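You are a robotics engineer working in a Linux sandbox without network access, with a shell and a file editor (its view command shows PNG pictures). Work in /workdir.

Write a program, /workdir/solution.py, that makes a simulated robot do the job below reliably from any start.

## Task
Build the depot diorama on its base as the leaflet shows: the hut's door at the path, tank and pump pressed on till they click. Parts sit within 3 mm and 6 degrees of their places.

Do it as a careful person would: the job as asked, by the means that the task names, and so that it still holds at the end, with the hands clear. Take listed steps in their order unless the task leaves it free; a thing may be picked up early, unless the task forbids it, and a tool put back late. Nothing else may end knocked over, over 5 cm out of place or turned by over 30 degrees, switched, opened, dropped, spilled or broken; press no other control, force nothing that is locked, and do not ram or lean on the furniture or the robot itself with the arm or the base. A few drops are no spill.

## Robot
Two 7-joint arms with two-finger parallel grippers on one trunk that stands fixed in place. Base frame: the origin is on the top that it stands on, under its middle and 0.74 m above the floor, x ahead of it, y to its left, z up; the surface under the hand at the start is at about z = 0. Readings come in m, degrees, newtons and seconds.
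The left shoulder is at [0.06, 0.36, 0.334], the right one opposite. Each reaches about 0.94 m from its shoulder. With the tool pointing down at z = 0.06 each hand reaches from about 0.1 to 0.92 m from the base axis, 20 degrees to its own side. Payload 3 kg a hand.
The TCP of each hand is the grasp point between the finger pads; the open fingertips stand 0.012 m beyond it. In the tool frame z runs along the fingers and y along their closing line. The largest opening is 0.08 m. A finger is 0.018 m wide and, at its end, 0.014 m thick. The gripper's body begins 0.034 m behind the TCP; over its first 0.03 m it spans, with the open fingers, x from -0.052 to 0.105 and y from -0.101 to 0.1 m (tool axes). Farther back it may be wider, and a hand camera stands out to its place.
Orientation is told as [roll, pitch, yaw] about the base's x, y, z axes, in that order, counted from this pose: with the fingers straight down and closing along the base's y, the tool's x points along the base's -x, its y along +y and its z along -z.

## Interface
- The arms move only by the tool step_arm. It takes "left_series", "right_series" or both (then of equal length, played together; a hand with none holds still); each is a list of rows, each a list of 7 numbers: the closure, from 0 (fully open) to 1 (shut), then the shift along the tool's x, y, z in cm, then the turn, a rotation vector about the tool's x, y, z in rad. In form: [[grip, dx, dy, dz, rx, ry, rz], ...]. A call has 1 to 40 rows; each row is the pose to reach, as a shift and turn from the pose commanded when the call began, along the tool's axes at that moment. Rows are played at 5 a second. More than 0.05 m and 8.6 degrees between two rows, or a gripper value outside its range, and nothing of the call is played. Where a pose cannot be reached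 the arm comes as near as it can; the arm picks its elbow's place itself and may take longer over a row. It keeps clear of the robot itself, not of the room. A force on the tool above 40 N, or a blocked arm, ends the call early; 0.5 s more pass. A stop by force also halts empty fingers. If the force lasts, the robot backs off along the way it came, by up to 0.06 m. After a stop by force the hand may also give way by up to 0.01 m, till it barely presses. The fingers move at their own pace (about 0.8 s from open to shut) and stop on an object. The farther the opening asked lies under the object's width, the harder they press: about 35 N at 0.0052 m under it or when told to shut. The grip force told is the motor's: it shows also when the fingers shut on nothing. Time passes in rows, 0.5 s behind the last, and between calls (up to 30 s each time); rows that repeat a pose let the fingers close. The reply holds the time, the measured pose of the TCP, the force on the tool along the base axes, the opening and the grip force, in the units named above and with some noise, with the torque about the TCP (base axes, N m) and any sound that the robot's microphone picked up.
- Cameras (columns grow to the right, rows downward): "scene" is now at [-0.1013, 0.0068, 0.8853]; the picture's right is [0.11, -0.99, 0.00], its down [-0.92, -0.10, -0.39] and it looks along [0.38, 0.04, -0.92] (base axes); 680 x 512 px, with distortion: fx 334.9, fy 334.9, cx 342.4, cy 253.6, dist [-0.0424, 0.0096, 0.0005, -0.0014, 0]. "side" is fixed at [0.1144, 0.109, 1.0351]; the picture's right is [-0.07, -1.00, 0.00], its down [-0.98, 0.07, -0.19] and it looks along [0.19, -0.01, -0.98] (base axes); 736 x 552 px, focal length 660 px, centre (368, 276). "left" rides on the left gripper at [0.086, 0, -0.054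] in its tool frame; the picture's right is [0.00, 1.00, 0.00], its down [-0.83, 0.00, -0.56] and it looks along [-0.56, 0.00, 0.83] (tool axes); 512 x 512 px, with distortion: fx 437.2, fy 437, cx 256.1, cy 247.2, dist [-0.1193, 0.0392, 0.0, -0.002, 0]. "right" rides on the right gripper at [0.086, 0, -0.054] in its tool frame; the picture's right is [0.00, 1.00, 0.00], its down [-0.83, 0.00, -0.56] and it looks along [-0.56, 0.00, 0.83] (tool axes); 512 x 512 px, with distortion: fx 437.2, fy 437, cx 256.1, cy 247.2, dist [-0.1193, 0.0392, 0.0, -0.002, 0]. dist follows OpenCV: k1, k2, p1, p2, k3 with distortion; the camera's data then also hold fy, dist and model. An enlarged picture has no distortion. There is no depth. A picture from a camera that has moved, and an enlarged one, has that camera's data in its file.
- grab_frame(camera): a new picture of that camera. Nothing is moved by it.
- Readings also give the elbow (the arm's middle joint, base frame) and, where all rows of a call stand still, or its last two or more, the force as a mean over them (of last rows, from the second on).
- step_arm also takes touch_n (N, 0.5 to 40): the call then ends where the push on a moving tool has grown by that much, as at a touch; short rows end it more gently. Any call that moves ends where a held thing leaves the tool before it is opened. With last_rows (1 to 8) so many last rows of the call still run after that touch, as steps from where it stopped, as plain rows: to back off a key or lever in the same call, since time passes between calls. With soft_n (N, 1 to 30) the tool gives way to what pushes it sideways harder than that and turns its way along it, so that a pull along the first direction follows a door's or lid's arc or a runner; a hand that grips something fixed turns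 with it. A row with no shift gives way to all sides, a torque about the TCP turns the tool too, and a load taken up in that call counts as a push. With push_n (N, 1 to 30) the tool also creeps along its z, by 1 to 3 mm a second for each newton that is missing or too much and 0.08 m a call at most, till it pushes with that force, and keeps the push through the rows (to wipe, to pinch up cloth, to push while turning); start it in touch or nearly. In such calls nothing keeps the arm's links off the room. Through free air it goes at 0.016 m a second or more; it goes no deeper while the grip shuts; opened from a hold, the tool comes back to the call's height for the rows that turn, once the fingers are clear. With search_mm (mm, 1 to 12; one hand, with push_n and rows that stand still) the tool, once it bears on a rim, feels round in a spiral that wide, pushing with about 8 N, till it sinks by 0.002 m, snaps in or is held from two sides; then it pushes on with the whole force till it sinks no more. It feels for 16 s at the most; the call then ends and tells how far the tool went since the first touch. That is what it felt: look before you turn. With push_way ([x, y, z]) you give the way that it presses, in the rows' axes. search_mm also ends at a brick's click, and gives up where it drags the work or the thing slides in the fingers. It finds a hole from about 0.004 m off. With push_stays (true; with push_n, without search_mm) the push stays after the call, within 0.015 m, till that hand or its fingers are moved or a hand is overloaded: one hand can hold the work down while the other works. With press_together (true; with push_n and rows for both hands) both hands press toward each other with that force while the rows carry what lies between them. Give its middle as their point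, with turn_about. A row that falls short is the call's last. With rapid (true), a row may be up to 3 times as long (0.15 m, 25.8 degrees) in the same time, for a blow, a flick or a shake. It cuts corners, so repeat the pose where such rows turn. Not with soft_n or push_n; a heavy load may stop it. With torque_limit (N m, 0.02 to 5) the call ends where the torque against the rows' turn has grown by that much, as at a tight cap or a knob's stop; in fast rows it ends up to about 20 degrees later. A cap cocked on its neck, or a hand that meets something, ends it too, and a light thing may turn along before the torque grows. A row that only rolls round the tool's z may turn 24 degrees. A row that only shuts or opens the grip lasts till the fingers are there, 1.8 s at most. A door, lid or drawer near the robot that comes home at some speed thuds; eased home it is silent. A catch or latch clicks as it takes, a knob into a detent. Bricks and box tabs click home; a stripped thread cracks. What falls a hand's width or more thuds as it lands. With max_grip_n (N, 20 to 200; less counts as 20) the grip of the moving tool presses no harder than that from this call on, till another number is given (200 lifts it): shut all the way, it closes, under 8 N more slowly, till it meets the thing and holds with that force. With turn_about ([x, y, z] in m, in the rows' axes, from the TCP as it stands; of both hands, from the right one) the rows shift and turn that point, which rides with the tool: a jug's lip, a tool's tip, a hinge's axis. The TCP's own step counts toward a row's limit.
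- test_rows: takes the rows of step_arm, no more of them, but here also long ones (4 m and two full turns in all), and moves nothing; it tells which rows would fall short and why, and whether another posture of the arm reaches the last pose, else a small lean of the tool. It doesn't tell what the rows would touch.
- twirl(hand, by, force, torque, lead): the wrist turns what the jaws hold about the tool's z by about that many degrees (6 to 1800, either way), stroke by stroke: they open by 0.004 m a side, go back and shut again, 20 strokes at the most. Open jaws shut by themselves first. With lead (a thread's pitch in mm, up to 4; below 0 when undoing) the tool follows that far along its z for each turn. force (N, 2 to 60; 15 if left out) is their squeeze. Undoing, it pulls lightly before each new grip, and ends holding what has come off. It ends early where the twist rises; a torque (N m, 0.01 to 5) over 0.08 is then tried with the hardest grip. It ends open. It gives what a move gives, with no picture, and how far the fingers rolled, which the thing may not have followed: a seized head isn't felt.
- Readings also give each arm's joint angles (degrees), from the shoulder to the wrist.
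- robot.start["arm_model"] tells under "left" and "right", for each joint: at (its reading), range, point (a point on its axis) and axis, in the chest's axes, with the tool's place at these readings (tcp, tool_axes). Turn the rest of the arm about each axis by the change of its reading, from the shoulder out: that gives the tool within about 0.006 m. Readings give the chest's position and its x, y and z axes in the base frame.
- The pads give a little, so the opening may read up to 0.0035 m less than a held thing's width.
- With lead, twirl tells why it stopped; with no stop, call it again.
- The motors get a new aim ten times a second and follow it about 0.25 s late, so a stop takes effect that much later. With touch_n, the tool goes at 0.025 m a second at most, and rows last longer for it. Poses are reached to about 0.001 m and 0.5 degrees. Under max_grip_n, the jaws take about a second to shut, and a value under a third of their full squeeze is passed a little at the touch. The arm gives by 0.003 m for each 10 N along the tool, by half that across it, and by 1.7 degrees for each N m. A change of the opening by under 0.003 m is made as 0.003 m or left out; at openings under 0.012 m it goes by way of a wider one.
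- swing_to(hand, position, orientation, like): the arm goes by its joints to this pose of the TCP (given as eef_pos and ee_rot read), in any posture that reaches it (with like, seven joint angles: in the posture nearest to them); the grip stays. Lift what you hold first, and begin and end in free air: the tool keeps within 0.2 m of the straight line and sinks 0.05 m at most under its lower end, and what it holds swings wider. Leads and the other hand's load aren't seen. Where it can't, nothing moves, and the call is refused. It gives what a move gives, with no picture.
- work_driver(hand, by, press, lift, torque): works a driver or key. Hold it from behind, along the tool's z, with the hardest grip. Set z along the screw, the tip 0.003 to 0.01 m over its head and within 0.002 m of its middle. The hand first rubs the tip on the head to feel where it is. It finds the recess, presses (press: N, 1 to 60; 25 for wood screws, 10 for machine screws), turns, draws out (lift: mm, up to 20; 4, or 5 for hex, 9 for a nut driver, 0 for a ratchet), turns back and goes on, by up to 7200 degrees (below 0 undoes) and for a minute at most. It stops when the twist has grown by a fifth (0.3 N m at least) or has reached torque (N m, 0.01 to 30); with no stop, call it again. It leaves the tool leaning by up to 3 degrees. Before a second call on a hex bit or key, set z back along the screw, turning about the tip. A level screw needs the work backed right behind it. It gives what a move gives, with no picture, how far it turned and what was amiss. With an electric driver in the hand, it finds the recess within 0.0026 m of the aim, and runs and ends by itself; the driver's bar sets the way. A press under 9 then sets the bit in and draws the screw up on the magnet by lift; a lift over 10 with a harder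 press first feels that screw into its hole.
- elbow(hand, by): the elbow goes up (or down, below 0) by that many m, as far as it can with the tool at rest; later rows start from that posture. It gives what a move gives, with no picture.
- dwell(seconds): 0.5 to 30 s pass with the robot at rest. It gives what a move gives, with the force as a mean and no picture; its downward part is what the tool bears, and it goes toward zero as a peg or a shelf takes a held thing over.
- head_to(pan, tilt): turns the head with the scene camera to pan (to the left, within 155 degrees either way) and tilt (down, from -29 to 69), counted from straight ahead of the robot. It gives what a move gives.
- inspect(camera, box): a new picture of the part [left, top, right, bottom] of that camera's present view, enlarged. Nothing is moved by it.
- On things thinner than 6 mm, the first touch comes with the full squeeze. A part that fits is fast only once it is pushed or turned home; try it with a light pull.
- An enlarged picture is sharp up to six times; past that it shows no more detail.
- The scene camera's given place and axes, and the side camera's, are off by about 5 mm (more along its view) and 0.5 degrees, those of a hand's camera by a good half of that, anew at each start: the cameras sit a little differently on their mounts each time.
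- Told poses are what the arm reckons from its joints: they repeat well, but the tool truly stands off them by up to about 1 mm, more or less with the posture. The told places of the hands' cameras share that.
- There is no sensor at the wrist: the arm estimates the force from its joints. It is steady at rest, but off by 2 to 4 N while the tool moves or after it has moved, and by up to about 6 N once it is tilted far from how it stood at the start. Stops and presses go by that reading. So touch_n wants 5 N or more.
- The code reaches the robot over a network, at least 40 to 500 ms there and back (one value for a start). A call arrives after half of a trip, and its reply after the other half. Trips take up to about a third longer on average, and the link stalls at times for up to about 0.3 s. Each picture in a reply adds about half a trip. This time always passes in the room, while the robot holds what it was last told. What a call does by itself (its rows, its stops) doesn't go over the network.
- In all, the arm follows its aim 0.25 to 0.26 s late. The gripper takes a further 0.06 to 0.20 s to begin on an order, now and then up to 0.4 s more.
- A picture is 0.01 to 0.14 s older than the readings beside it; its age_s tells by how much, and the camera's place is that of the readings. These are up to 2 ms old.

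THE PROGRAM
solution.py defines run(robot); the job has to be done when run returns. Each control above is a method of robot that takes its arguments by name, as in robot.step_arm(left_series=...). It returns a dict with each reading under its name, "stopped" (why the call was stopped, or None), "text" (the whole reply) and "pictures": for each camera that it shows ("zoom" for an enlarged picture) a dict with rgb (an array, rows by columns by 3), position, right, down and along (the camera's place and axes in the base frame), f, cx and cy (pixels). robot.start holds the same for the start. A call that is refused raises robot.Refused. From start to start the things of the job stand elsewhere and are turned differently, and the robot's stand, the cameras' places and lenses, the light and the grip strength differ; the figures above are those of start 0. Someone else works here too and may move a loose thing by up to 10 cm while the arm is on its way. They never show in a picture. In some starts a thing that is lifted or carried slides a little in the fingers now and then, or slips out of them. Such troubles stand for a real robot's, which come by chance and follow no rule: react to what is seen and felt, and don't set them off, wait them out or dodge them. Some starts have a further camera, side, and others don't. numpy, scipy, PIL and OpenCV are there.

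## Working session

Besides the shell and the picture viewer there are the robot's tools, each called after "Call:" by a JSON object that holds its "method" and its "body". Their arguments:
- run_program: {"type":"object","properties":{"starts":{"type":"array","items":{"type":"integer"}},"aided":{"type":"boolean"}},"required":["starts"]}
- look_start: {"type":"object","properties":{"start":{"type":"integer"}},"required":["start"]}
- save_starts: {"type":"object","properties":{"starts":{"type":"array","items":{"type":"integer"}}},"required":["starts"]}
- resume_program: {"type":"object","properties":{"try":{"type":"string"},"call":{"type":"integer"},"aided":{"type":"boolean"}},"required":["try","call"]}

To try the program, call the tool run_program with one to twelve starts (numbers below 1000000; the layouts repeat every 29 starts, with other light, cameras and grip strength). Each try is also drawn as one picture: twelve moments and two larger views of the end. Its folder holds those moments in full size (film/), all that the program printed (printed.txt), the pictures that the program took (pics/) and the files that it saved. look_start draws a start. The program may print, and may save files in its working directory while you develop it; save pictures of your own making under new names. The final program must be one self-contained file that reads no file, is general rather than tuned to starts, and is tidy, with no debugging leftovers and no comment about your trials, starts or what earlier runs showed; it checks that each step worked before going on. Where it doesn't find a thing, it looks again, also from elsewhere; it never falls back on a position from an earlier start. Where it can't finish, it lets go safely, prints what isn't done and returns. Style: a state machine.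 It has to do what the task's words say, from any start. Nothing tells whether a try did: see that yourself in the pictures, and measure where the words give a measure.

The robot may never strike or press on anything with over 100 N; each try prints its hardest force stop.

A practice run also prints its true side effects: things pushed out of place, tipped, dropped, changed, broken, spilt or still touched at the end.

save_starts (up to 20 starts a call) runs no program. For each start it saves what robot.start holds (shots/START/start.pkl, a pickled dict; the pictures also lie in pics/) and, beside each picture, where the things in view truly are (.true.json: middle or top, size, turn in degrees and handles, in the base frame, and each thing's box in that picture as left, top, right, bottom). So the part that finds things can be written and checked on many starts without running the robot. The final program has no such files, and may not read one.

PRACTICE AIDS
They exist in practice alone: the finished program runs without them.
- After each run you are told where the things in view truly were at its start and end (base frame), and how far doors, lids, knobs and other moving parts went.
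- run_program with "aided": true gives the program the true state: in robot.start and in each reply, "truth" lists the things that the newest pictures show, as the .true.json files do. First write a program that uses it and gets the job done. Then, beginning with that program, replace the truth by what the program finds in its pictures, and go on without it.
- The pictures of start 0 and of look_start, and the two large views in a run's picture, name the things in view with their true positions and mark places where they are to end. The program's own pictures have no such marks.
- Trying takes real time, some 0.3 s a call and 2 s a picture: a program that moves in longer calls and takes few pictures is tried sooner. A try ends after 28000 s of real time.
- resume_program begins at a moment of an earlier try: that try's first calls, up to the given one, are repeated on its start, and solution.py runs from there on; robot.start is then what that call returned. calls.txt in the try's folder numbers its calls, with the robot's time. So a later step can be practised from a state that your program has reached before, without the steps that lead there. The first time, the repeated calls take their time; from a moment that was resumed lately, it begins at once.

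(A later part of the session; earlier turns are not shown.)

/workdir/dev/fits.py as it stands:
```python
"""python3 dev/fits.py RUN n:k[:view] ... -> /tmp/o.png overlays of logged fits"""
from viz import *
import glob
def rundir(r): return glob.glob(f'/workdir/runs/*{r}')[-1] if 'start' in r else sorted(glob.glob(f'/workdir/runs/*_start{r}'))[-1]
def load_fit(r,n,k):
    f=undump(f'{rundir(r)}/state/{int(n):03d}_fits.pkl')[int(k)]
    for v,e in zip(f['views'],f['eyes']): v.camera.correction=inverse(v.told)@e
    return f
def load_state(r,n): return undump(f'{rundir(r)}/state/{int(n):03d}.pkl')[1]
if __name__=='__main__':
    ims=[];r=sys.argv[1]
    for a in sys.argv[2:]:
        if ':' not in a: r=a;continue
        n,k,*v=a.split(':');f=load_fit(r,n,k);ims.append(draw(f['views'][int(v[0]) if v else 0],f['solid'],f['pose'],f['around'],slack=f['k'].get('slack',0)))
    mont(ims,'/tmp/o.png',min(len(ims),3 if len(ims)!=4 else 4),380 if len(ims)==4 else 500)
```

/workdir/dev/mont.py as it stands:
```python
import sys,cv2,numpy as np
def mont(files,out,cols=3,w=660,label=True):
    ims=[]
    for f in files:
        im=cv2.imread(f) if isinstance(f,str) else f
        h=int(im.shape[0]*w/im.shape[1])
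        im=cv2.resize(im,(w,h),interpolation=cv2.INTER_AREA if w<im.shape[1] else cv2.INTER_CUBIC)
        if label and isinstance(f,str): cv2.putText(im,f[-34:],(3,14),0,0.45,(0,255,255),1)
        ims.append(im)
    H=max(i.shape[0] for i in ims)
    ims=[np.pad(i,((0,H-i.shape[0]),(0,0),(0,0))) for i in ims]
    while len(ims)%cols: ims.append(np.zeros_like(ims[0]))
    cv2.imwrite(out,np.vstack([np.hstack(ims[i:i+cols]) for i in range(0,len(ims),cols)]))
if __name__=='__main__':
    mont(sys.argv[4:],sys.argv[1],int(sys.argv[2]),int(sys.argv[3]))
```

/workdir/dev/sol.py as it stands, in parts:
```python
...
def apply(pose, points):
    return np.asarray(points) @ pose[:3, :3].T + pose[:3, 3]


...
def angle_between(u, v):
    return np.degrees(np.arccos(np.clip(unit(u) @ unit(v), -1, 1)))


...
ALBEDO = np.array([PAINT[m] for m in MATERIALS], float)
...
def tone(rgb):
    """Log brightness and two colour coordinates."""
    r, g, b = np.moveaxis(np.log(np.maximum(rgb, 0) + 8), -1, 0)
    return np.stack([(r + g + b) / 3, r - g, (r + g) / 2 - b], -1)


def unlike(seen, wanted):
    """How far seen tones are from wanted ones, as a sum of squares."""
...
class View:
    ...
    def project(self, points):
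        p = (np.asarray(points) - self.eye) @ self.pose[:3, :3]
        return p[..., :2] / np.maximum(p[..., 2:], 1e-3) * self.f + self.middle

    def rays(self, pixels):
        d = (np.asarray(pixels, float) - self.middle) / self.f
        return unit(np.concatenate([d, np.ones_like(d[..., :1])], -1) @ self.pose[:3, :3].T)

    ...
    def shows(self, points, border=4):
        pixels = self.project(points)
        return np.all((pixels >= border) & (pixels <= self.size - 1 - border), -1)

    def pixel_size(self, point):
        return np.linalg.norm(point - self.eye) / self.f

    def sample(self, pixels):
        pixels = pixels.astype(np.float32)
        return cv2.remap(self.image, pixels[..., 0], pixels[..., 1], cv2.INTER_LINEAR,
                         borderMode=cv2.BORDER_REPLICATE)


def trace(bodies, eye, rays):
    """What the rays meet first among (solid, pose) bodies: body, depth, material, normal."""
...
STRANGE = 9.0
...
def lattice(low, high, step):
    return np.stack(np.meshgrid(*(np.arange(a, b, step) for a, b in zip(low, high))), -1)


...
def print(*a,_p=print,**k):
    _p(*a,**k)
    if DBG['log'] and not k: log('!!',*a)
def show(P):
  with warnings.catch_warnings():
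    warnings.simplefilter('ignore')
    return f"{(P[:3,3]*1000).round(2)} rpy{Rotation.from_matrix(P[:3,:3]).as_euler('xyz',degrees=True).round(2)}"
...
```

```bash
cd /workdir && cat src/f_search.py
```

```text
# ------------------------------------------------ finding things in pictures

FLOORS = [MATERIALS.index(m) for m in ('table', 'board', 'ground', 'grass', 'stone')]
SCREENS = [MATERIALS.index(m) for m in ('robot', 'rubber', 'paper', 'figure')]
STRANGE = 9.0
CELL = 2.5 * MM


class Balls:
    """An arm as a body that hides things."""

    def __init__(self, centres, radii):
        self.centres, self.radii = centres, radii

    def cast(self, origin, rays):
        to = self.centres - origin
        along = rays @ to.T
        hit = ((to * to).sum(1) - along ** 2 < self.radii ** 2) & (along > 0)
        ray = np.flatnonzero(hit.any(1))
        depth = np.where(hit[ray], along[ray], np.inf).min(1)
        return ray, depth, np.full(len(ray), MATERIALS.index('robot')), np.tile(Z, (len(ray), 1))


def lattice(low, high, step):
    return np.stack(np.meshgrid(*(np.arange(a, b, step) for a, b in zip(low, high))), -1)


def best_of(scored, count):
    return sorted(scored, key=lambda entry: -entry[0])[:count]


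def colour_gain(view, bodies):
    """The gain that gives the floors in a view their true colours, or None if it shows too little of them."""
    pixels = lattice((8, 8), view.size - 8, view.size[0] / 28).reshape(-1, 2)
    body, _, material, normal = trace(bodies + view.screens, view.eye, view.rays(pixels))
    floor = (body >= 0) & np.isin(material, FLOORS[:3]) & (normal[:, 2] > 0.9)
    columns, rows = pixels[floor].astype(int).T
    gains = np.log(ALBEDO[material[floor]] / (cv2.blur(view.rgb, (5, 5))[rows, columns] + 0.5))
    level = gains.mean(1, keepdims=True)
    likely = (np.abs(gains - level).max(1) < 0.2) & (np.abs(level[:, 0]) < 1)
    gains, spread = gains[likely], ((gains - level) / 0.04 + level / 0.35)[likely]
    alike = np.linalg.norm(spread[:, None] - spread, axis=-1) < 1
    if len(gains) < 25 or alike.sum(1).max() < 25:
        return None
    return np.exp(np.median(gains[alike[alike.sum(1).argmax()]], axis=0))


def resting_turns(kind):
    """For each way that a thing can rest, the orientations to try; and the degrees between them."""
    if kind == 'leaflet':
        return [[turn(Z, -90 + yaw) for yaw in (0, -10, 10, -20, 20, -30, 30)]], 10
    step = 10 if kind in FIXTURES else 15
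    upright = [turn(Z, yaw) for yaw in range(0, 360 // (FOLDS[kind] or 360), step)]
    return [upright] + [[turn(Z, yaw) @ turn(*lie) for yaw in range(0, 360, step)] for lie in LIES.get(kind, ())], step


def set_on(solid, rotation, place, level):
    """The pose of a body so turned, with its centre over a place and its lowest point on a level."""
    centre = apply(rotation, solid.centre)
    return shift(*(place[:2] - centre[:2]), level - apply(rotation, solid.outer)[:, 2].min()) @ rotation


class Sketch:
    """A view in coarse cells, set against what the known bodies would show there."""

    def __init__(self, view, bodies, cell):
        self.view = view
        across = view.size[0] * view.pixel_size(view.on_level(view.size / 2, 0))
        self.stride = view.size[0] / np.clip(across / cell, 100, 260)
        self.shape = tuple((view.size / self.stride).astype(int)[::-1])
        small = cv2.resize(view.image, None, fx=1 / self.stride, fy=1 / self.stride, interpolation=cv2.INTER_AREA)
        self.tones = tone(small[:self.shape[0], :self.shape[1]]).reshape(-1, 3)
        self.rays = view.rays(self.pixels(lattice((0, 0), self.shape[::-1], 1).reshape(-1, 2)))
        self.depth, self.level = np.full(len(self.rays), np.inf), np.zeros(len(self.rays))
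        self.misfit, self.hidden = np.zeros(len(self.rays)), np.ones(len(self.rays), bool)
        self.likeness = {}
        self.add(bodies + view.screens)

    @property
    def strange(self):
        return ((self.misfit >= STRANGE) & ~self.hidden).reshape(self.shape)

    def pixels(self, cells):
        return (cells + 0.5) * self.stride - 0.5

    def add(self, bodies):
        _, depth, material, normal = trace(bodies, self.view.eye, self.rays)
        new = depth < self.depth
        self.depth[new], self.hidden[new] = depth[new], np.isin(material[new], SCREENS)
        self.misfit[new] = np.minimum(unlike(self.tones[new], shaded(material[new], normal[new])), STRANGE)
        floor = new & np.isin(material, FLOORS)
        self.level[floor] = self.view.eye[2] + depth[floor] * self.rays[floor, 2]

    def evidence(self, kind):
        """For each material of a thing and each cell, how much better (to 1) or worse (to -1) it would explain that.

        The maps have an empty border, and the last one is for what lies beside the thing.
        """
        maps = np.zeros((len(MATERIALS) + 1, *np.add(self.shape, 2)), np.float32)
        for material in set(LOOKS[kind].materials):
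            if material not in self.likeness:
                self.likeness[material] = np.minimum.reduce(
                    [unlike(self.tones, tone(light * ALBEDO[material])) for light in (0.62, 1)]).clip(0, 1.3 * STRANGE)
            better = (self.misfit - self.likeness[material]) / (self.misfit + self.likeness[material] + 1)
            maps[material, 1:-1, 1:-1] = np.where(self.hidden, 0, better).reshape(self.shape)
        maps[-1] = -maps.max(0) * (kind not in FIXTURES)
        return maps

    def span(self, length):
        """A length on the table in the view's middle, as an odd number of cells."""
        return int(length / self.view.pixel_size(self.view.on_level(self.view.size / 2, 0)) / self.stride) | 1

    def clutter(self):
        """Cells in strange patches that are larger than any part."""
        def disc(size):
            return cv2.getStructuringElement(cv2.MORPH_ELLIPSE, (self.span(size),) * 2)

        odd = ((self.misfit > STRANGE / 3) & ~self.hidden).reshape(self.shape)
        patches = cv2.morphologyEx(odd.astype(np.uint8), cv2.MORPH_CLOSE, disc(0.02))
        core = cv2.blur(patches.astype(np.float32), (self.span(0.13),) * 2, borderType=cv2.BORDER_REPLICATE) > 0.75
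        return (cv2.dilate(core.astype(np.uint8), disc(0.1)) & patches).astype(bool)

    def stencil(self, solid, pose):
        """Cells spread over a body's picture, their materials, the cells of a rim round it, and each one's area."""
        corners = (self.view.project(apply(pose, solid.outer)) + 0.5) / self.stride - 0.5
        step = np.sqrt(np.prod(np.ptp(corners, axis=0)) / 500)
        near = int(1.2 / step) + 1
        cells = lattice(corners.min(0) - (near + 2) * step, corners.max(0) + (near + 2) * step, step)
        body, _, material, _ = trace([(solid, pose)], self.view.eye, self.view.rays(self.pixels(cells)).reshape(-1, 3))
        away = cv2.distanceTransform((body < 0).reshape(cells.shape[:2]).astype(np.uint8), cv2.DIST_L2, 3)
        return cells[away == 0], material[body == 0], cells[(away > near) & (away <= near + 2)], step ** 2

    def slide(self, solid, pose, maps, reach):
        """The best of the places within reach (m) of a pose: its evidence in m2 and as a share, and the pose."""
        cells, material, rim, area = self.stencil(solid, pose)
        centre = apply(pose, solid.centre)
        moves = np.c_[lattice((-5, -5), (6, 6), 1).reshape(-1, 2) * reach / 5, np.zeros(121)]
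        slid = np.r_[cells, rim] + (self.view.project(centre + moves) - self.view.project(centre))[:, None] / self.stride
        slid = np.clip(slid.round().astype(int) + 1, 0, np.add(self.shape[::-1], 1))
        scores = maps[np.r_[material, np.full(len(rim), -1)], slid[..., 1], slid[..., 0]].sum(1)
        best = scores.argmax()
        return (scores[best] * area * (self.stride * self.view.pixel_size(centre)) ** 2,
                scores[best] / max(len(cells), 1), shift(*moves[best]) @ pose)

    def likely_spots(self, kind, maps, most, least):
        """(pixel, floor's level) of cells that have a thing's colours around them, and little else that is strange."""
        def around(cells, size):
            return cv2.blur(cells.astype(np.float32), (size | 1,) * 2, borderType=cv2.BORDER_CONSTANT)

        solid = LOOKS[kind]
        width, middle = self.span(1.6 * solid.radius), self.view.on_level(self.view.size / 2, 0)
        votes, promise = np.clip(3 * maps[:, 1:-1, 1:-1] - 0.6, 0, 1), np.zeros(self.shape)
        for lie in resting_turns(kind)[0]:
            _, materials, _, area = self.stencil(solid, set_on(solid, lie[0], middle, 0))
            shares = np.sqrt(np.bincount(materials) * area) / width
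            promise = np.maximum(promise, sum(np.tanh(around(votes[m], width) / shares[m] ** 2) * shares[m] / shares.sum()
                                              for m in set(materials)))
        promise *= (1 - around(self.strange & (votes.max(0) == 0), 2 * width)) ** 2
        if kind not in FIXTURES:
            promise *= 1 - 0.75 * around(self.clutter(), width)
        promise = around(promise, width // 2)
        for _ in range(most):
            row, column = np.unravel_index(promise.argmax(), self.shape)
            if promise[row, column] < least:
                return
            cv2.circle(promise, (int(column), int(row)), int(0.8 * width), 0, -1)
            yield self.pixels(np.array([column, row])), self.level.reshape(self.shape)[row, column]

    def candidates(self, kind):
        """Poses in which a thing at rest would explain strange cells; the best first."""
        solid, maps, (turns, step), found = LOOKS[kind], self.evidence(kind), resting_turns(kind), []
        for pixel, level in self.likely_spots(kind, maps, 5, 0.05):
            here = []
            for lie in turns:
                place = self.view.on_level(pixel, apply(set_on(solid, lie[0], Z, level), solid.centre)[2])
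                tries = [self.slide(solid, set_on(solid, rotation, place, level), maps, 0.55 * solid.radius)
                         for rotation in lie]
                for _, share, pose in best_of(tries, 2):
                    turned = [about(apply(pose, solid.centre), turn(Z, step * k / 3)) @ pose for k in (-1, 0, 1)]
                    if share > 0:
                        here += best_of([self.slide(solid, p, maps, 0.1 * solid.radius) for p in turned], 1)
            found += best_of(here, 3)
        return [pose for _, share, pose in best_of(found, 8) if share > 0.1]


class Clue:
    """What a sketch tells of a part that lies near a place in any attitude."""

    def __init__(self, sketch, kind, place):
        self.sketch, self.view, self.solid = sketch, sketch.view, SOLIDS[kind]
        plain = sketch.evidence(kind)[:-1, 1:-1, 1:-1].max(0) < 0.25
        self.away = np.sqrt(cv2.distanceTransform(plain.astype(np.uint8), cv2.DIST_L2, 3)).ravel()
        passing = np.linalg.norm(np.cross(sketch.rays, place - self.view.eye), axis=1)
        self.near = np.flatnonzero((passing < 1.3 * self.solid.radius + 0.02) & ~sketch.hidden)

    def stray(self, points):
        """How far points lie off the cells that have the part's colours. Hidden points count as a little off."""
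        sketch = self.sketch
        cells = np.clip(self.view.project(points) / sketch.stride, 0, np.subtract(sketch.shape[::-1], 1)).astype(int)
        cells = cells[..., 1] * sketch.shape[1] + cells[..., 0]
        behind = np.linalg.norm(points - self.view.eye, axis=-1) > sketch.depth[cells] + 3 * MM
        return np.where(behind | sketch.hidden[cells], 2, self.away[cells])

    def gain(self, pose):
        """How much of the view's misfit the part would take away in a pose."""
        sketch = self.sketch
        _, depth, material, normal = trace([(self.solid, pose)], self.view.eye, sketch.rays[self.near])
        shown = depth < sketch.depth[self.near]
        misfit = unlike(sketch.tones[self.near[shown]], shaded(material[shown], normal[shown]))
        return (sketch.misfit[self.near[shown]] - np.minimum(misfit, STRANGE)).sum()


def free_candidates(solid, clues, place, count=300):
    """Poses near a place that agree with several clues, climbed to from random ones; then other attitudes there."""
    turns = Rotation.from_quat(DICE.normal(size=(count, 4))).as_matrix()
    poses, least = np.array([frame(rot, place) for rot in turns]), np.inf
    for spread in np.geomspace(1, 0.08, 100):
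        tries = poses @ [from_twist(step) for step in DICE.normal(0, spread * np.repeat([0.01, 0.5], 3), (count, 6))]
        points = (solid.sparse - solid.centre) @ tries[:, :3, :3].swapaxes(1, 2) + tries[:, None, :3, 3]
        costs = sum(clue.stray(points).mean(1) for clue in clues)
        poses, least = np.where((costs < least)[:, None, None], tries, poses), np.minimum(costs, least)
    best = sorted(poses, key=lambda pose: -sum(clue.gain(pose @ shift(*-solid.centre)) for clue in clues))[:12]
    return np.array(best + [frame(rot, np.mean(best, 0)[:3, 3]) for rot in turns[:120]]) @ shift(*-solid.centre)
```

```bash
cd /workdir && cat dev/debug.py && cat dev/viz.py | head -60 && python3 dev/lg.py 24 197-212 | grep -v "fitted [^t]\|fitted tre\|step_arm" | cut -c1-150 | head -70
```

```text
# ---- practice-only layer
import pickle,time,os,sys,traceback
import warnings
np.set_printoptions(precision=2,suppress=True,linewidth=200)
DBG=dict(n=0,calls=0,log=None,b=None)
def log(*a):
    print(*a,file=DBG['log'],flush=True)
def print(*a,_p=print,**k):
    _p(*a,**k)
    if DBG['log'] and not k: log('!!',*a)
def show(P):
  with warnings.catch_warnings():
    warnings.simplefilter('ignore')
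    return f"{(P[:3,3]*1000).round(2)} rpy{Rotation.from_matrix(P[:3,:3]).as_euler('xyz',degrees=True).round(2)}"
def twist(P):
    v=to_twist(P);return f"{(v[:3]*1000).round(2)}mm {np.degrees(v[3:]).round(2)}deg"
NAMES={id(s):k for k,s in list(LOOKS.items())+list(SOLIDS.items())}
def solid_of(k): return SOLIDS[k]
def step_of(i): return STEPS[i]
_red=Solid.__reduce_ex__
Solid.__reduce_ex__=lambda s,p:(solid_of,(NAMES[id(s)],)) if id(s) in NAMES else (Solid,(s.pieces,s.spacing/MM))
Step.__reduce_ex__=lambda s,p:(step_of,(STEPS.index(s),))
class Pick(pickle.Pickler):
    def persistent_id(self,o):
        if o is DBG['b'].rig.robot: return 'robot'
        if callable(o) and globals().get(getattr(o,'__name__',''))is o and getattr(o,'__module__',None)==Solid.__module__: return o.__name__
class Unpick(pickle.Unpickler):
    def persistent_load(self,k): return DBG.get('robot') if k=='robot' else globals()[k]
def dump(o,name): Pick(open(name,'wb')).dump(o)
def undump(name): return Unpick(open(name,'rb')).load()
View.__getstate__=lambda v:{**v.__dict__,'image':None,'rgb':cv2.imencode('.png',v.rgb)[1]}
def _set(v,d): v.__dict__.update(d);v.rgb=cv2.imdecode(v.rgb,1);v.balance(d.get('used',np.ones(3)))
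View.__setstate__=_set
_bal=View.balance
def bal(v,g): v.used=g;_bal(v,g)
View.balance=bal
_fit=fit_pose
def fit_pose(solid,start,views,around,reach,prior,anchor=None,**k):
    f=_fit(solid,start,views,around,reach,prior,anchor,**k);who=sys._getframe(1).f_code.co_name
    if who=='measure': who=sys._getframe(2).f_code.co_name
    if DBG['log'] and (who!='search' or f.quality>.5):
        d=offset_from(f.pose,start,solid.centre)
        log(f"    fit#{len(DBG['fits'])} {who} {NAMES.get(id(solid),'fingers')} q={f.quality:.2f} n={f.points} d={(d[:3]*1000).round(2)} {np.degrees(d[3:]).round(2)}")
        DBG['fits'].append(dict(solid=solid,start=start,views=views,eyes=[v.pose for v in views],around=around,reach=reach,prior=prior,anchor=anchor,k=k,pose=f.pose))
    return f
_call=Rig.call
def call(self,control,**a):
    DBG['calls']+=1
    try: r=_call(self,control,**a)
    except Trouble as t: log('  REFUSED',control,t,np.round(a.get('like',0)),self.readings.get(a.get('hand','')+'_joint angles'));raise
    h=a.get('hand') or ('left' if 'left_series' in a else 'right' if 'right_series' in a else None)
    extra={k:v for k,v in r.items() if not k.startswith(('left_','right_','chest','head','left joints','right joints','taken','stopped in')) and k not in('clock','text','pictures','truth','stopped')}
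    o={k:v for k,v in a.items() if k not in('left_series','right_series','position','orientation','like','hand','push_way')}
    s=f"  {DBG['calls']} {control} {o if o else ''}"
    if h:
        s+=f" {h[0]} {(self.tool(h)[:3,3]*1000).round(2)} F{self.force(h).round(1)} o{self.opening(h)*1000:.1f}"
        if 'like' in a: s+=f" dq{np.abs(np.subtract(a['like'],r[h+'_joint angles'])).max():.0f}"
        else: s+=f" rows{len(a[h+'_series'])} T{np.array(r[h+'_torque']).round(2)}"
    log(s,(r.get('stopped') or '').split('; the commanded')[0].replace('the force on the tool changed by as much as was asked','touch'),extra or '');return r
Rig.call=call
_adv=Builder.advance
def advance(self):
    n=DBG['n']=DBG['n']+1;DBG['fits']=[];dump((DBG['calls'],self),f'state/{n:03d}.pkl')
    log(f"[{n}] {self.state.name} {self.part.kind if self.part else ''} call={DBG['calls']} t={self.rig.readings['clock']:.0f} cpu={time.process_time():.0f}")
    was=self.state;held=self.in_hand if was in(State.WITNESS,State.VERIFY) else None
    try: s=_adv(self)
    finally:
        if DBG['fits']: dump(DBG['fits'],f'state/{n:03d}_fits.pkl')
    m=self.move
    if was in(State.PLAN,State.CARRY) and m: log(f"    move {m.purpose} {m.hand} cost {m.cost:.1f} lean {angle_between(m.take.tool[:3,2],-Z):.0f}/{angle_between(m.leave.tool[:3,2],-Z):.0f} w{m.grip.width*1000:.1f} open{m.take.opening*1000:.0f} grip {show(m.grip.pose)}")
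    if was in(State.RELEASE,State.CHECK) and self.part.local is not None: log('    on seat',twist(inverse(self.support.pose@self.step.seat)@self.part.pose),(np.array(self.step.misfit(inverse(self.support.pose)@self.part.pose))*[1000,1000,1]).round(1),self.felt_home)
    if was in(State.WITNESS,State.VERIFY) and self.crew.loads[self.hand]: log('    witness',twist(self.in_hand@inverse(held)),'foot',((self.in_hand-held)[:3,3]*1000).round(1))
    if was is State.INSERT: log(f'    shortfall {self.shortfall()*1000:.1f}')
    return s
Builder.advance=advance
def start(robot,resume=None):
    os.makedirs('state',exist_ok=True);DBG['log']=open('log.txt','w');DBG['robot']=robot
    if resume:
        DBG['calls'],b=undump(resume);b.rig.readings.update({k:v for k,v in robot.start.items() if k!='pictures'})
    else: b=Builder(robot)
    DBG['b']=b;return b
def run(robot):
    b=start(robot)
    try: b.run()
    except Exception: log(traceback.format_exc());print(traceback.format_exc()[-600:])
import sys; sys.path.insert(0,'/workdir/dev')
from sol import *
import pickle,time
from mont import mont
np.set_printoptions(precision=2,suppress=True,linewidth=170)
def draw(view,solid,pose,around=(),im=None,gain=1.25,slack=0):
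    im=np.clip(view.image[...,::-1]*gain,0,255).astype(np.uint8).copy() if im is None else im
    o=Outline(view,solid,pose,around,600)
    if len(o.points)>0:
        o.search(6);ok=(o.merit*np.exp(-.5*(o.misses(pose)/max(1.3,(.00025+slack)/o.scale))**2)).max(1)>.35
        for p,k in zip(o.pixels,ok): cv2.circle(im,tuple((p*16).round().astype(int)),14,(0,255,0) if k else (0,0,255),-1,cv2.LINE_AA,4)
    return im
KIND={'diorama base':'base','hut roof':'roof','stove pipe':'pipe','tower trestle':'trestle','telegraph pole':'pole','fir tree':'tree','picket fence':'fence','water tank':'tank','fuel pump':'pump','diorama leaflet':'leaflet','yard parts board':'yard board','hut parts board':'hut board','door wall':'door wall','end wall':'end wall','window wall':'window wall'}
def upright(t):
    k=KIND[t['name']];return frame(at=t['centre'])@turn(Z,t['yaw'])@shift(0,0,-t['size'][2]/2)
[197] LOCATE call=559 t=1239 cpu=191
[198] PLAN tank call=559 t=1239 cpu=191
 move seat right cost 0.5 lean 2/0 w45.1 open58 grip [0. 0. 24.] rpy[180. 0. 180.]
[199] REACH tank call=559 t=1239 cpu=191
 561 swing_to l [295.01 148.54 165.6] F[-0.9 -1.1 -0.7] o31.6 dq1 
 562 swing_to l [511.02 61.02 293.23] F[-2.4 0.1 -1.4] o31.6 dq1 
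 563 swing_to l [563.82 84.26 440.12] F[-2.1 -0.5 1.2] o31.6 dq1 
 564 swing_to l [500.04 237.97 487.33] F[-0.8 -1.3 -0.3] o31.6 dq1 
 565 swing_to l [331.03 458.95 546.46] F[-0.1 -0.9 0.4] o31.6 dq0 
 566 swing_to r [416.52 -329.43 446.76] F[0.5 0.1 1.1] o57.6 dq0 
 567 swing_to r [409.63 -166.65 348.16] F[-0.3 -0.7 0.7] o57.6 dq1 
 568 swing_to r [311.08 -30.6 258.98] F[1.4 0.4 1.6] o57.6 dq1 
 569 swing_to r [155.43 30.96 184.64] F[0. -0.1 0.9] o57.6 dq1 
 570 swing_to r [154.62 30.66 85.04] F[0. -0.6 1.3] o57.6 dq5 
 fit#0 fitted tank q=0.00 n=474 d=[-0.52 -0.33 -0.93] [-1.32 2.01 -0.]
 fit#1 fitted tank q=0.50 n=211 d=[1.59 0.24 -0.07] [-0.84 1.46 0.59]
 fit#2 fitted tank q=0.51 n=214 d=[1.77 -0.03 -0.06] [-0.71 1.36 -1.12]
 fit#3 fitted tank q=0.51 n=210 d=[2.19 0.08 -0.04] [-0.75 1.45 -1.43]
 fit#4 fitted tank q=0.49 n=328 d=[1.42 -2.1 0.44] [-5.78 -4.59 1.78]
 fit#5 fitted tank q=0.46 n=283 d=[-1.99 -0.78 1.05] [-6.64 13.79 2.33]
 fit#6 fitted tank q=0.51 n=206 d=[1.43 -0.36 -0.03] [-0.81 1.67 0.45]
 fit#7 fitted tank q=0.49 n=308 d=[-0.38 -3.09 0.55] [-10.6 -0.97 4.45]
 fit#8 fitted tank q=0.50 n=197 d=[0.1 -0.87 1.02] [-6.96 -3.84 5.46]
!! Could not go to the part and check that it is still there: the tank is gone from its place.
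[200] RECOVER tank call=571 t=1261 cpu=193
[201] LOCATE tank call=571 t=1261 cpu=193
 572 swing_to r [198.12 32.44 287.35] F[-0.2 -0.7 0.7] o57.6 dq1 
 fit#15 fitted tank q=0.75 n=180 d=[-1.17 1.04 -0.27] [-2.45 -0.27 -5.17]
 fit#16 fitted tank q=0.69 n=249 d=[0.77 0.6 0.48] [8.37 14.84 4.09]
 fit#17 fitted tank q=0.69 n=252 d=[-1.12 0.05 0.33] [6.65 15.69 -2.82]
 fit#18 fitted tank q=0.22 n=236 d=[4. -1.55 -0.21] [0.87 1.76 1.01]
 fit#19 fitted tank q=0.20 n=235 d=[3.41 2.88 -0.25] [0.14 -3.77 -2.76]
 fit#20 fitted tank q=0.69 n=99 d=[5.74 2.46 -0.79] [3.45 -1.88 -13.98]
 fit#21 fitted tank q=0.18 n=237 d=[-1.23 -7.6 -0.09] [-0.78 -0.3 1.96]
 fit#22 fitted tank q=0.16 n=231 d=[-0.6 -6.64 -0.1] [-3.13 -0.19 7.49]
[202] PLAN tank call=573 t=1266 cpu=196
 move seat right cost 0.4 lean 2/0 w45.1 open58 grip [0. 0. 24.] rpy[-180. 0. -180.]
[203] REACH tank call=573 t=1266 cpu=196
 575 swing_to r [182.81 103.99 82.84] F[0.8 0.2 0.6] o57.6 dq2 
 fit#0 fitted tank q=0.54 n=441 d=[1.05 -2.17 0.11] [2.88 0.11 -1.96]
[204] GRASP tank call=576 t=1273 cpu=196
 fit#0 fit_held tank q=0.68 n=400 d=[-0.09 0.17 -0.23] [4.32 0.4 0.63]
[205] CARRY tank call=581 t=1283 cpu=196
 582 swing_to r [184.42 98.28 219.92] F[0.6 0.8 0.9] o43.2 dq1 
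 583 swing_to r [285.54 125.27 218.83] F[-1. 0. 0.4] o43.2 dq1 
 584 swing_to r [397.73 126.79 211.92] F[0.6 1.4 0.1] o43.2 dq1 
 585 swing_to r [397.43 127.29 162.02] F[0.3 0.2 0.6] o43.2 dq0 
 move seat right cost 0.3 lean 2/5 w45.2 open58 grip [0.08 -0.08 24.11] rpy[179.54 -4.33 179.25]
[206] EYE tank call=585 t=1292 cpu=196
 fit#0 fit_held tank q=0.68 n=402 d=[-0.09 -0.08 -0.08] [-0.1 0.05 0.26]
 fit#1 fit_held tank q=0.69 n=398 d=[-0.62 -0.41 -1.15] [0.56 -0.57 0.51]
 fit#2 fit_held tank q=0.42 n=391 d=[-0.43 -0.31 5.02] [-8.93 11.81 0.57]
 fit#3 fit_held tank q=0.68 n=402 d=[3.6 2.54 -1.94] [1.02 -1.28 0.57]
 fit#4 fit_held tank q=0.44 n=354 d=[-3.54 -2.45 1.86] [-10.56 14.14 0.19]
 fit#5 fit_held tank q=0.45 n=356 d=[1.37 1.07 4.27] [-6.02 8.05 0.32]
 fit#6 fit_held tank q=0.68 n=406 d=[-1.7 -1.24 -0.37] [-3.7 5.17 0.8]
[207] WITNESS tank call=586 t=1292 cpu=197
 588 swing_to l [396.72 364.91 287.69] F[-1. -1. 1.9] o31.6 dq1 
 589 inspect {'camera': 'left', 'box': [190, 181, 319, 311]} {'3.91 times; it has an f, cx and cy of its own': ''}
 fit#0 side_views fingers q=0.58 n=242 d=[-1.05 -1.8 0.58] [-0. 0.06 -0.16]
 fit#1 fit_held tank q=0.67 n=748 d=[-0.45 -0.56 -1.33] [-0.14 -1.34 1.2]
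 fit#2 fit_held tank q=0.67 n=745 d=[-0.63 -0.6 -1.63] [0.46 -1.38 0.81]
 fit#3 fit_held tank q=0.33 n=699 d=[-2.64 -2.42 0.83] [-9.71 10.18 -0.68]
 fit#4 fit_held tank q=0.67 n=741 d=[4.27 2.88 -1.1] [0.33 -1.4 1.03]
 fit#5 fit_held tank q=0.67 n=736 d=[-5.46 -4.06 -2.06] [0.37 -1.38 -0.38]
 fit#6 fit_held tank q=0.35 n=698 d=[1.2 0.91 4.7] [-7.05 9.27 0.44]
 fit#7 fit_held tank q=0.68 n=741 d=[-1.11 -0.95 0.32] [-4.21 5.04 0.84]
 witness [-0.86 0.13 1.27]mm [-0.8 1.01 -1.26]deg foot [-0.4 0.5 1.3]
[208] CARRY tank call=589 t=1298 cpu=198
 590 swing_to l [331.02 459.1 548.12] F[0.1 -1.4 -0.1] o31.6 dq2 
```

```bash
cd /workdir && cat src/k_crew.py
```

```text
# ------------------------------------------------- going about and looking

# How a part may have slid between the pads, in the tool's frame.
SLIDES = [shift(x=x * MM, z=z * MM) @ turn(Y, angle)
          for x, z, angle in ((0, 0, 0), (0, 6, 0), (-6, 0, 0), (6, 0, 0), (0, 2, -8), (0, 2, 8))]
SWIVELS = [shift(x=x * MM, z=z * MM) @ turn(Y, angle) for angle in sorted(range(-84, 85, 12), key=abs)
           for x, z in ((0, 0), (0, 12), (-9, 5), (9, 5))]


def held_leeway(tool, centre, shifts, turns):
    """The information matrix of a held part known to so many mm and degrees along the tool's axes."""
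    back = tool[:3, :3].T
    slopes = np.block([[back, back @ np.cross(centre - tool[:3, 3], np.eye(3)).T], [np.zeros((3, 3)), back]])
    return slopes.T @ np.diag(1 / np.r_[np.multiply(shifts, MM), np.radians(turns)] ** 2) @ slopes


def padded(points, margin):
    return (points[:, None] + block(*[(-margin, margin)] * 3)).reshape(-1, 3)


def cheapest(choices, count):
    return sorted(choices, key=lambda choice: choice[0])[:count]


class NoWay(Trouble):
    """An arm finds no clear way to a posture."""


class Crew:
    """The arms and cameras at work in the room."""

    def __init__(self, rig, room):
        self.rig, self.room = rig, room
        self.loads = dict.fromkeys(HANDS, ())
        self.uncalibrated = set(HANDS)

    def skin(self, hand):
        """Points on a hand and on what it holds, in the tool's frame."""
        held = [apply(self.loads[hand][1], self.loads[hand][0].skin)] if self.loads[hand] else []
        return np.vstack([hand_skin(self.rig.opening(hand), self.rig.opening(hand)), *held])

    def space(self, hand):
        rival = other(hand)
        obstacles = Obstacles(self.room, more=[apply(self.rig.tool(rival), self.skin(rival))])
        return Space(self.rig, hand, obstacles, self.rig.posture(rival))

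    def swing(self, hand, goal):
        """Takes an arm to a posture by a way that is clear. Out of and into tight places it goes slowly."""
        rig, tool = self.rig, self.rig.arms[hand].tool
        if np.abs(rig.posture(hand) - goal).max() < 0.03:
            return
        space, load, start = self.space(hand), load_balls(rig.opening(hand), *self.loads[hand]), rig.posture(hand)
        first, last = (space.roomier(end, load, self.skin(hand)) for end in (start, goal))
        if first is not start:
            self.creep(hand, tool(first))
        self.cruise(hand, last, space, load)
        if last is not goal:
            self.creep(hand, tool(goal))

    def creep(self, hand, goal):
        stopped = self.rig.glide(hand, [goal], pace=0.005, touch_n=12)
        if stopped:
            raise Trouble(stopped)

    def cruise(self, hand, goal, space, load):
        """Swings an arm to a posture; by another way where the arm won't go along."""
        rig, longest = self.rig, 1.0
        for attempt in range(5):
            route = space.route(rig.posture(hand), goal, load, 0.03 * attempt)
            if route is not None:
                if all(rig.swing(hand, leg) for a, b in zip(route, route[1:]) for leg in space.legs(a, b, longest)):
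                    return
                longest *= 0.7
        if np.any(np.greater(gap(rig.tool(hand), space.arm.tool(goal)), (0.015, 3))):
            raise NoWay(f'there is no clear way for the {hand} arm', gravity=2)

    def parked(self, hand):
        return np.abs(self.rig.posture(hand) - PARK[hand]).max() < 0.3

    def park(self, hand):
        """Takes an arm out of the way; where the other one bars that, it goes first."""
        if not self.parked(hand):
            try:
                self.swing(hand, PARK[hand])
            except NoWay:
                if self.loads[other(hand)]:
                    raise
                self.swing(other(hand), PARK[other(hand)])
                self.swing(hand, PARK[hand])

    def travel(self, hand, goal):
        """Takes an arm to a posture; the other one first gets out of the way, unless it holds something."""
        if not self.loads[other(hand)]:
            self.park(other(hand))
        self.swing(hand, goal)

    def ease(self, hand, goal, away, within=0.35 * MM):
        """Brings the tool exactly to a pose. Its joints stick in tiny moves, so it backs away for each correction."""
        for _ in range(3):
            stopped = self.rig.glide(hand, [shift(*away * 4 * MM) @ goal] * 2 + [goal], pace=0.012, touch_n=9)
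            if stopped:
                raise Trouble(f'the {hand} hand was stopped on its way')
            miss = offset_from(goal, self.rig.tool(hand), np.zeros(3))
            if np.linalg.norm(np.cross(miss[:3], away)) < within and np.linalg.norm(miss[3:]) < within / 0.06:
                return
        if np.any(np.greater(gap(self.rig.tool(hand), goal), (2.5 * MM, 2))):
            raise Trouble(f'the {hand} hand falls short')

    def holds(self, hand):
        return self.rig.opening(hand) > 1.5 * MM

    def let_go(self, hand, opening):
        self.rig.set_jaws(hand, min(self.rig.opening(hand) + 4 * MM, opening), opening)
        self.loads[hand] = ()
        self.rig.glide(hand, [self.rig.tool(hand) @ shift(z=-BACK_OFF)], pace=0.008)

    def set_down(self, hand):
        """Lowers what a hand holds till it touches, and lets go of it there."""
        if self.loads[hand]:
            tool = self.rig.tool(hand)
            self.rig.glide(hand, [shift(z=-tool[2, 3]) @ tool], pace=0.004, touch_n=6)
            self.let_go(hand, self.rig.opening(hand) + 0.012)

    def calibrate(self, hand, view):
        """Finds how a hand's camera sits, from the empty fingers in its view."""
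        (fingers, tool), palm = self.rig.hand_bodies(hand)
        view = copy.copy(view)
        view.screens = []
        fit = fit_pose(fingers, tool, [view], [palm], 7 * MM, leeway(3, 3, 0.3, 0.3))
        if fit.quality > 0.45:
            view.camera.learn(view, fingers, fit, tool, leeway(0.3, 0.3, 2, 2))
            self.uncalibrated.remove(hand)

    def scan(self, name, points=None):
        """Takes a picture and brings the room up to date by it."""
        view = self.rig.view(name, points)
        gain = colour_gain(view, self.room.bodies())
        if gain is not None:
            view.camera.gain = gain
            view.balance(gain)
        if name in self.uncalibrated and not self.loads[name]:
            self.calibrate(name, view)
        self.room.review(view)
        self.room.search(view, self.room.missing())
        return view

    def stations(self, hand, point, stances, fault):
        """(cost, hand, posture) of places from which a hand's camera sees a point.

        stances lists (distance, tilt of the tool, cost); fault tells the cost of an eye's place.
        """
        rival, found = other(hand), []
        space = self.space(hand) if self.loads[rival] else Space(self.rig, hand, Obstacles(self.room), PARK[rival])
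        load, now = load_balls(self.rig.opening(hand), *self.loads[hand]), self.rig.posture(hand)
        for (distance, tilt, cost), yaw in itertools.product(stances, range(0, 360, 30)):
            tool = turn(Z, yaw) @ frame(DOWN) @ turn(Y, tilt)
            camera = tool @ self.rig.mount[hand]
            place = shift(*point - apply(camera, distance * Z))
            postures, costs = space.postures(place @ tool, load)
            behind_mast = place[0, 3] < 0.06 and abs(place[1, 3]) < abs(space.arm.shoulder[1])
            if len(postures) and not behind_mast:
                costs += 0.35 * np.linalg.norm((postures - now) * JOINT_EFFORT, axis=1) + (not self.parked(rival))
                found.append((costs.min() + cost + fault((place @ camera)[:3, 3]), hand, postures[costs.argmin()]))
        return found

    def look(self, point, distance, fault=lambda eye: 0):
        """Brings the handiest camera near a point and scans what it shows; fault tells the cost of an eye's place."""
        stances = [(distance + farther, tilt, 12 * farther + abs(tilt - 10) / 60)
                   for farther in (0, 0.08, 0.2) for tilt in (-15, 0, 17, 34)]
        choices = [choice for hand in HANDS if not self.loads[other(hand)]
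                   for choice in self.stations(hand, point, stances, fault)]
        for _, hand, posture in cheapest(choices, 11)[::5]:
            with contextlib.suppress(NoWay):
                self.travel(hand, posture)
                return self.scan(hand)
        raise Trouble('no camera gets near', gravity=2)

    def look_at(self, thing, distance):
        """Looks from where a thing shows well."""
        def fault(eye):
            return 9 - 6 * (shown_share(*body, eye, around) + min(broadside(*body, eye), 0.5))

        body, around = (thing.solid, thing.pose), self.room.bodies(thing) + [(MAST, np.eye(4))]
        return self.look(thing.centre, distance, fault)

    def look_round(self, part, place):
        """Looks for a part at a place from three sides, for it may lean on something there."""
        def fault(eye):
            hidden = trace(around, eye, unit(points - eye))[1] < np.linalg.norm(points - eye, axis=1)
            return 8 * hidden.mean() + sum(max(50 - angle_between(eye - place, v.eye - place), 0) / 8 for v in views)

        views, points, around = [], place + lathe([(0.015, 0), (0.015, 0.015)], sides=8), self.room.bodies()
        while len(views) < 3 and not part.seen:
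            views.append(self.look(place, 0.22 + part.solid.radius, fault))
        if not part.seen:
            self.room.puzzle_out(part, views, place)

    def side_views(self, holder, part):
        """Another camera's view of a held part, lined up by the fingers that hold it, if such a view can be had."""
        def fault(eye):
            shown = shown_share(part.solid, part.pose, eye, around + [fingers]), shown_share(*fingers, eye, around)
            across = abs(unit(eye - part.centre) @ tool[:3, 1])
            return 12 - 6 * sum(shown) + 10 * max(0.65 - across, 0) if min(shown) > 0.1 else np.inf

        rig, hand, tool = self.rig, other(holder), self.rig.tool(holder)
        fingers, palm = rig.hand_bodies(holder)
        arm = Balls(rig.balls(holder)[~HAND_BALLS], BALL_SIZE[~HAND_BALLS] + 0.008)
        around = self.room.bodies(part) + [palm, (arm, np.eye(4)), (MAST, np.eye(4))]
        stances = [(distance, tilt, 2 * distance) for distance in (0.36, 0.5, 0.65, 0.8) for tilt in (-15, -26, -36)]
        choices = self.stations(hand, (part.centre + tool[:3, 3]) / 2, stances, fault)
        points = np.vstack([apply(part.pose, part.solid.outer), apply(tool, [-0.02 * Z])])
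        for cost, camera, posture in cheapest(choices, 2) + [(fault(rig.frames['scene'].eye), 'scene', PARK[hand])]:
            if cost == np.inf:
                continue
            try:
                self.swing(hand, posture)
            except Trouble:
                continue
            view = rig.view(camera, padded(points, 0.015), closely=True)
            fit = fit_pose(*fingers, [view], self.room.bodies() + [palm], 0.012, leeway(4, 4, 0.2, 0.2), slack=0.3 * MM)
            if fit.quality > 0.35:
                view.told = tool @ inverse(fit.pose) @ view.told
                view.screens += [fingers, palm]
                return [view]
        return []

    def overview(self):
        """Scans the table from above, with the arms out of the way; yields each view."""
        for hand in sorted(HANDS, key=lambda h: -self.rig.tool(h)[2, 3]):
            self.park(hand)
        yield self.scan('scene')
        head = self.rig.frames['scene']
        middle = (self.room.base.centre if self.room.base.local is not None else head.on_level(head.size / 2, 0))[1]
        for x, y in itertools.product((0.18, 0.5), (middle - 0.28, middle + 0.17)):
            yield self.scan('scene', slab(x, y, 0.4, 0.5, 0, 0))
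        for hand in HANDS:
            yield self.scan(hand)

    def comb(self, thing):
        """Looks over the table from near by, outward from where a thing is likeliest; yields each spot when done."""
        room, studied = self.room, []
        board = room.named('hut board' if thing.kind in WALLS + ('roof',) else 'yard board')
        likeliest = next((t.centre for t in (thing, board, room.base) if t.local is not None), TABLE_MIDDLE)[:2]
        spots = likeliest + lattice((-0.6, -1.2), (0.61, 1.21), 0.2).reshape(-1, 2)
        spots = spots[(np.abs(spots[:, 0] - 0.32) < 0.38) & (room.beyond(thing, spots) < 0.05)]
        fallen = thing.kind not in FIXTURES and thing.haunt is not None
        for spot in sorted(spots, key=lambda s: np.linalg.norm(s - likeliest)):
            with contextlib.suppress(Trouble):
                view = self.look(np.r_[spot, 0.02], 0.36)
                for place in room.traces(thing, view) if fallen else ():
                    fresh = all(np.linalg.norm(place - earlier) > 0.04 for earlier in studied)
                    if fresh and not thing.seen and np.linalg.norm(place[:2] - likeliest) < 0.3:
                        studied.append(place)
                        self.look_round(thing, place)
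            yield spot

    def sharpen(self, thing):
        """Makes sure that a thing has been seen from near by."""
        while not thing.found:
            self.find(thing.host if thing.seen else thing)
        if thing.blur > SHARP:
            sighted = thing.local
            self.look_at(thing, 0.23 + 0.85 * thing.solid.radius)
            if thing.local is sighted and thing.seen and not thing.known:
                self.room.refute(thing)
            if not thing.found:
                raise Trouble(f'the {thing.kind} is not where it was seen', gravity=0.5)

    def find(self, thing):
        """Searches till a thing is found: where it is likeliest, from above, then all over the table."""
        near = self.comb(thing)
        views = itertools.chain(itertools.islice(near, 1), self.overview(), near)
        while not thing.seen:
            if next(views, None) is None:
                raise Trouble(f'the {thing.kind} is nowhere to be seen', gravity=8)
```

```bash
cd /workdir/dev && cat > t_blem.py <<'E'
from fits import *
def blem(views,solid,pose,around,centre,show=None):
    tot=[]
    for view in views:
        r=1.2*solid.radius/view.pixel_size(centre)
        px=view.project(centre)+lattice((-r,-r),(r,r),r/40)
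        body,_,mat,nor=trace([(solid,pose)]+list(around)+view.screens,view.eye,view.rays(px).reshape(-1,3))
        t=tone(view.sample(px)).reshape(-1,3)
        u=np.minimum.reduce([unlike(t,tone(l*ALBEDO[mat])) for l in (0.45,0.7,1)])
        ok=(body<=len(around))&view.shows(view.eye+view.rays(px).reshape(-1,3))
        tot.append((int((u[ok]>STRANGE).sum()),int(np.minimum(u[ok],STRANGE).sum()),int((body==0).sum())))
        if show is not None:
            im=view.sample(px)[...,::-1].clip(0,255).astype(np.uint8);m=(u*ok).reshape(px.shape[:2])
            show.append(cv2.resize(np.hstack([im,np.dstack([np.clip(m*28,0,255)]*3).astype(np.uint8)]),(480,240),interpolation=0))
    return tot
if __name__=='__main__':
    ims=[]
    for a in sys.argv[2:]:
        n,k=a.split(':');f=load_fit(sys.argv[1],n,k);c=apply(f['pose'],f['solid'].centre)
        print(a,'tilt',round(angle_between(f['pose'][:3,2],Z)),blem(f['views'],f['solid'],f['pose'],f['around'],c,ims))
    ims+=[ims[0]*0]*(-len(ims)%3);cv2.imwrite('/tmp/o.png',np.vstack([np.hstack(ims[i:i+3]) for i in range(0,len(ims),3)]))
E
rm -f /tmp/o.png; python3 t_blem.py 24 94:21 94:22 94:23 94:25 96:1 100:1 199:2 199:4 201:15 201:16 201:20 203:0 204:0 207:1
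```

```text
94:21 tilt 1 [(94, 2416, 2420)]
94:22 tilt 159 [(77, 2534, 2128)]
94:23 tilt 159 [(79, 2543, 2135)]
94:25 tilt 159 [(74, 2506, 2117)]
96:1 tilt 143 [(151, 2926, 2526)]
100:1 tilt 134 [(138, 3172, 2472)]
199:2 tilt 2 [(230, 4217, 3546)]
199:4 tilt 167 [(322, 4513, 3712)]
201:15 tilt 2 [(77, 4564, 2514)]
201:16 tilt 178 [(176, 4915, 2600)]
201:20 tilt 162 [(440, 6765, 2215)]
203:0 tilt 0 [(498, 6972, 2542)]
204:0 tilt 2 [(333, 4723, 3145)]
207:1 tilt 1 [(397, 8627, 3118), (679, 10454, 1842)]
```

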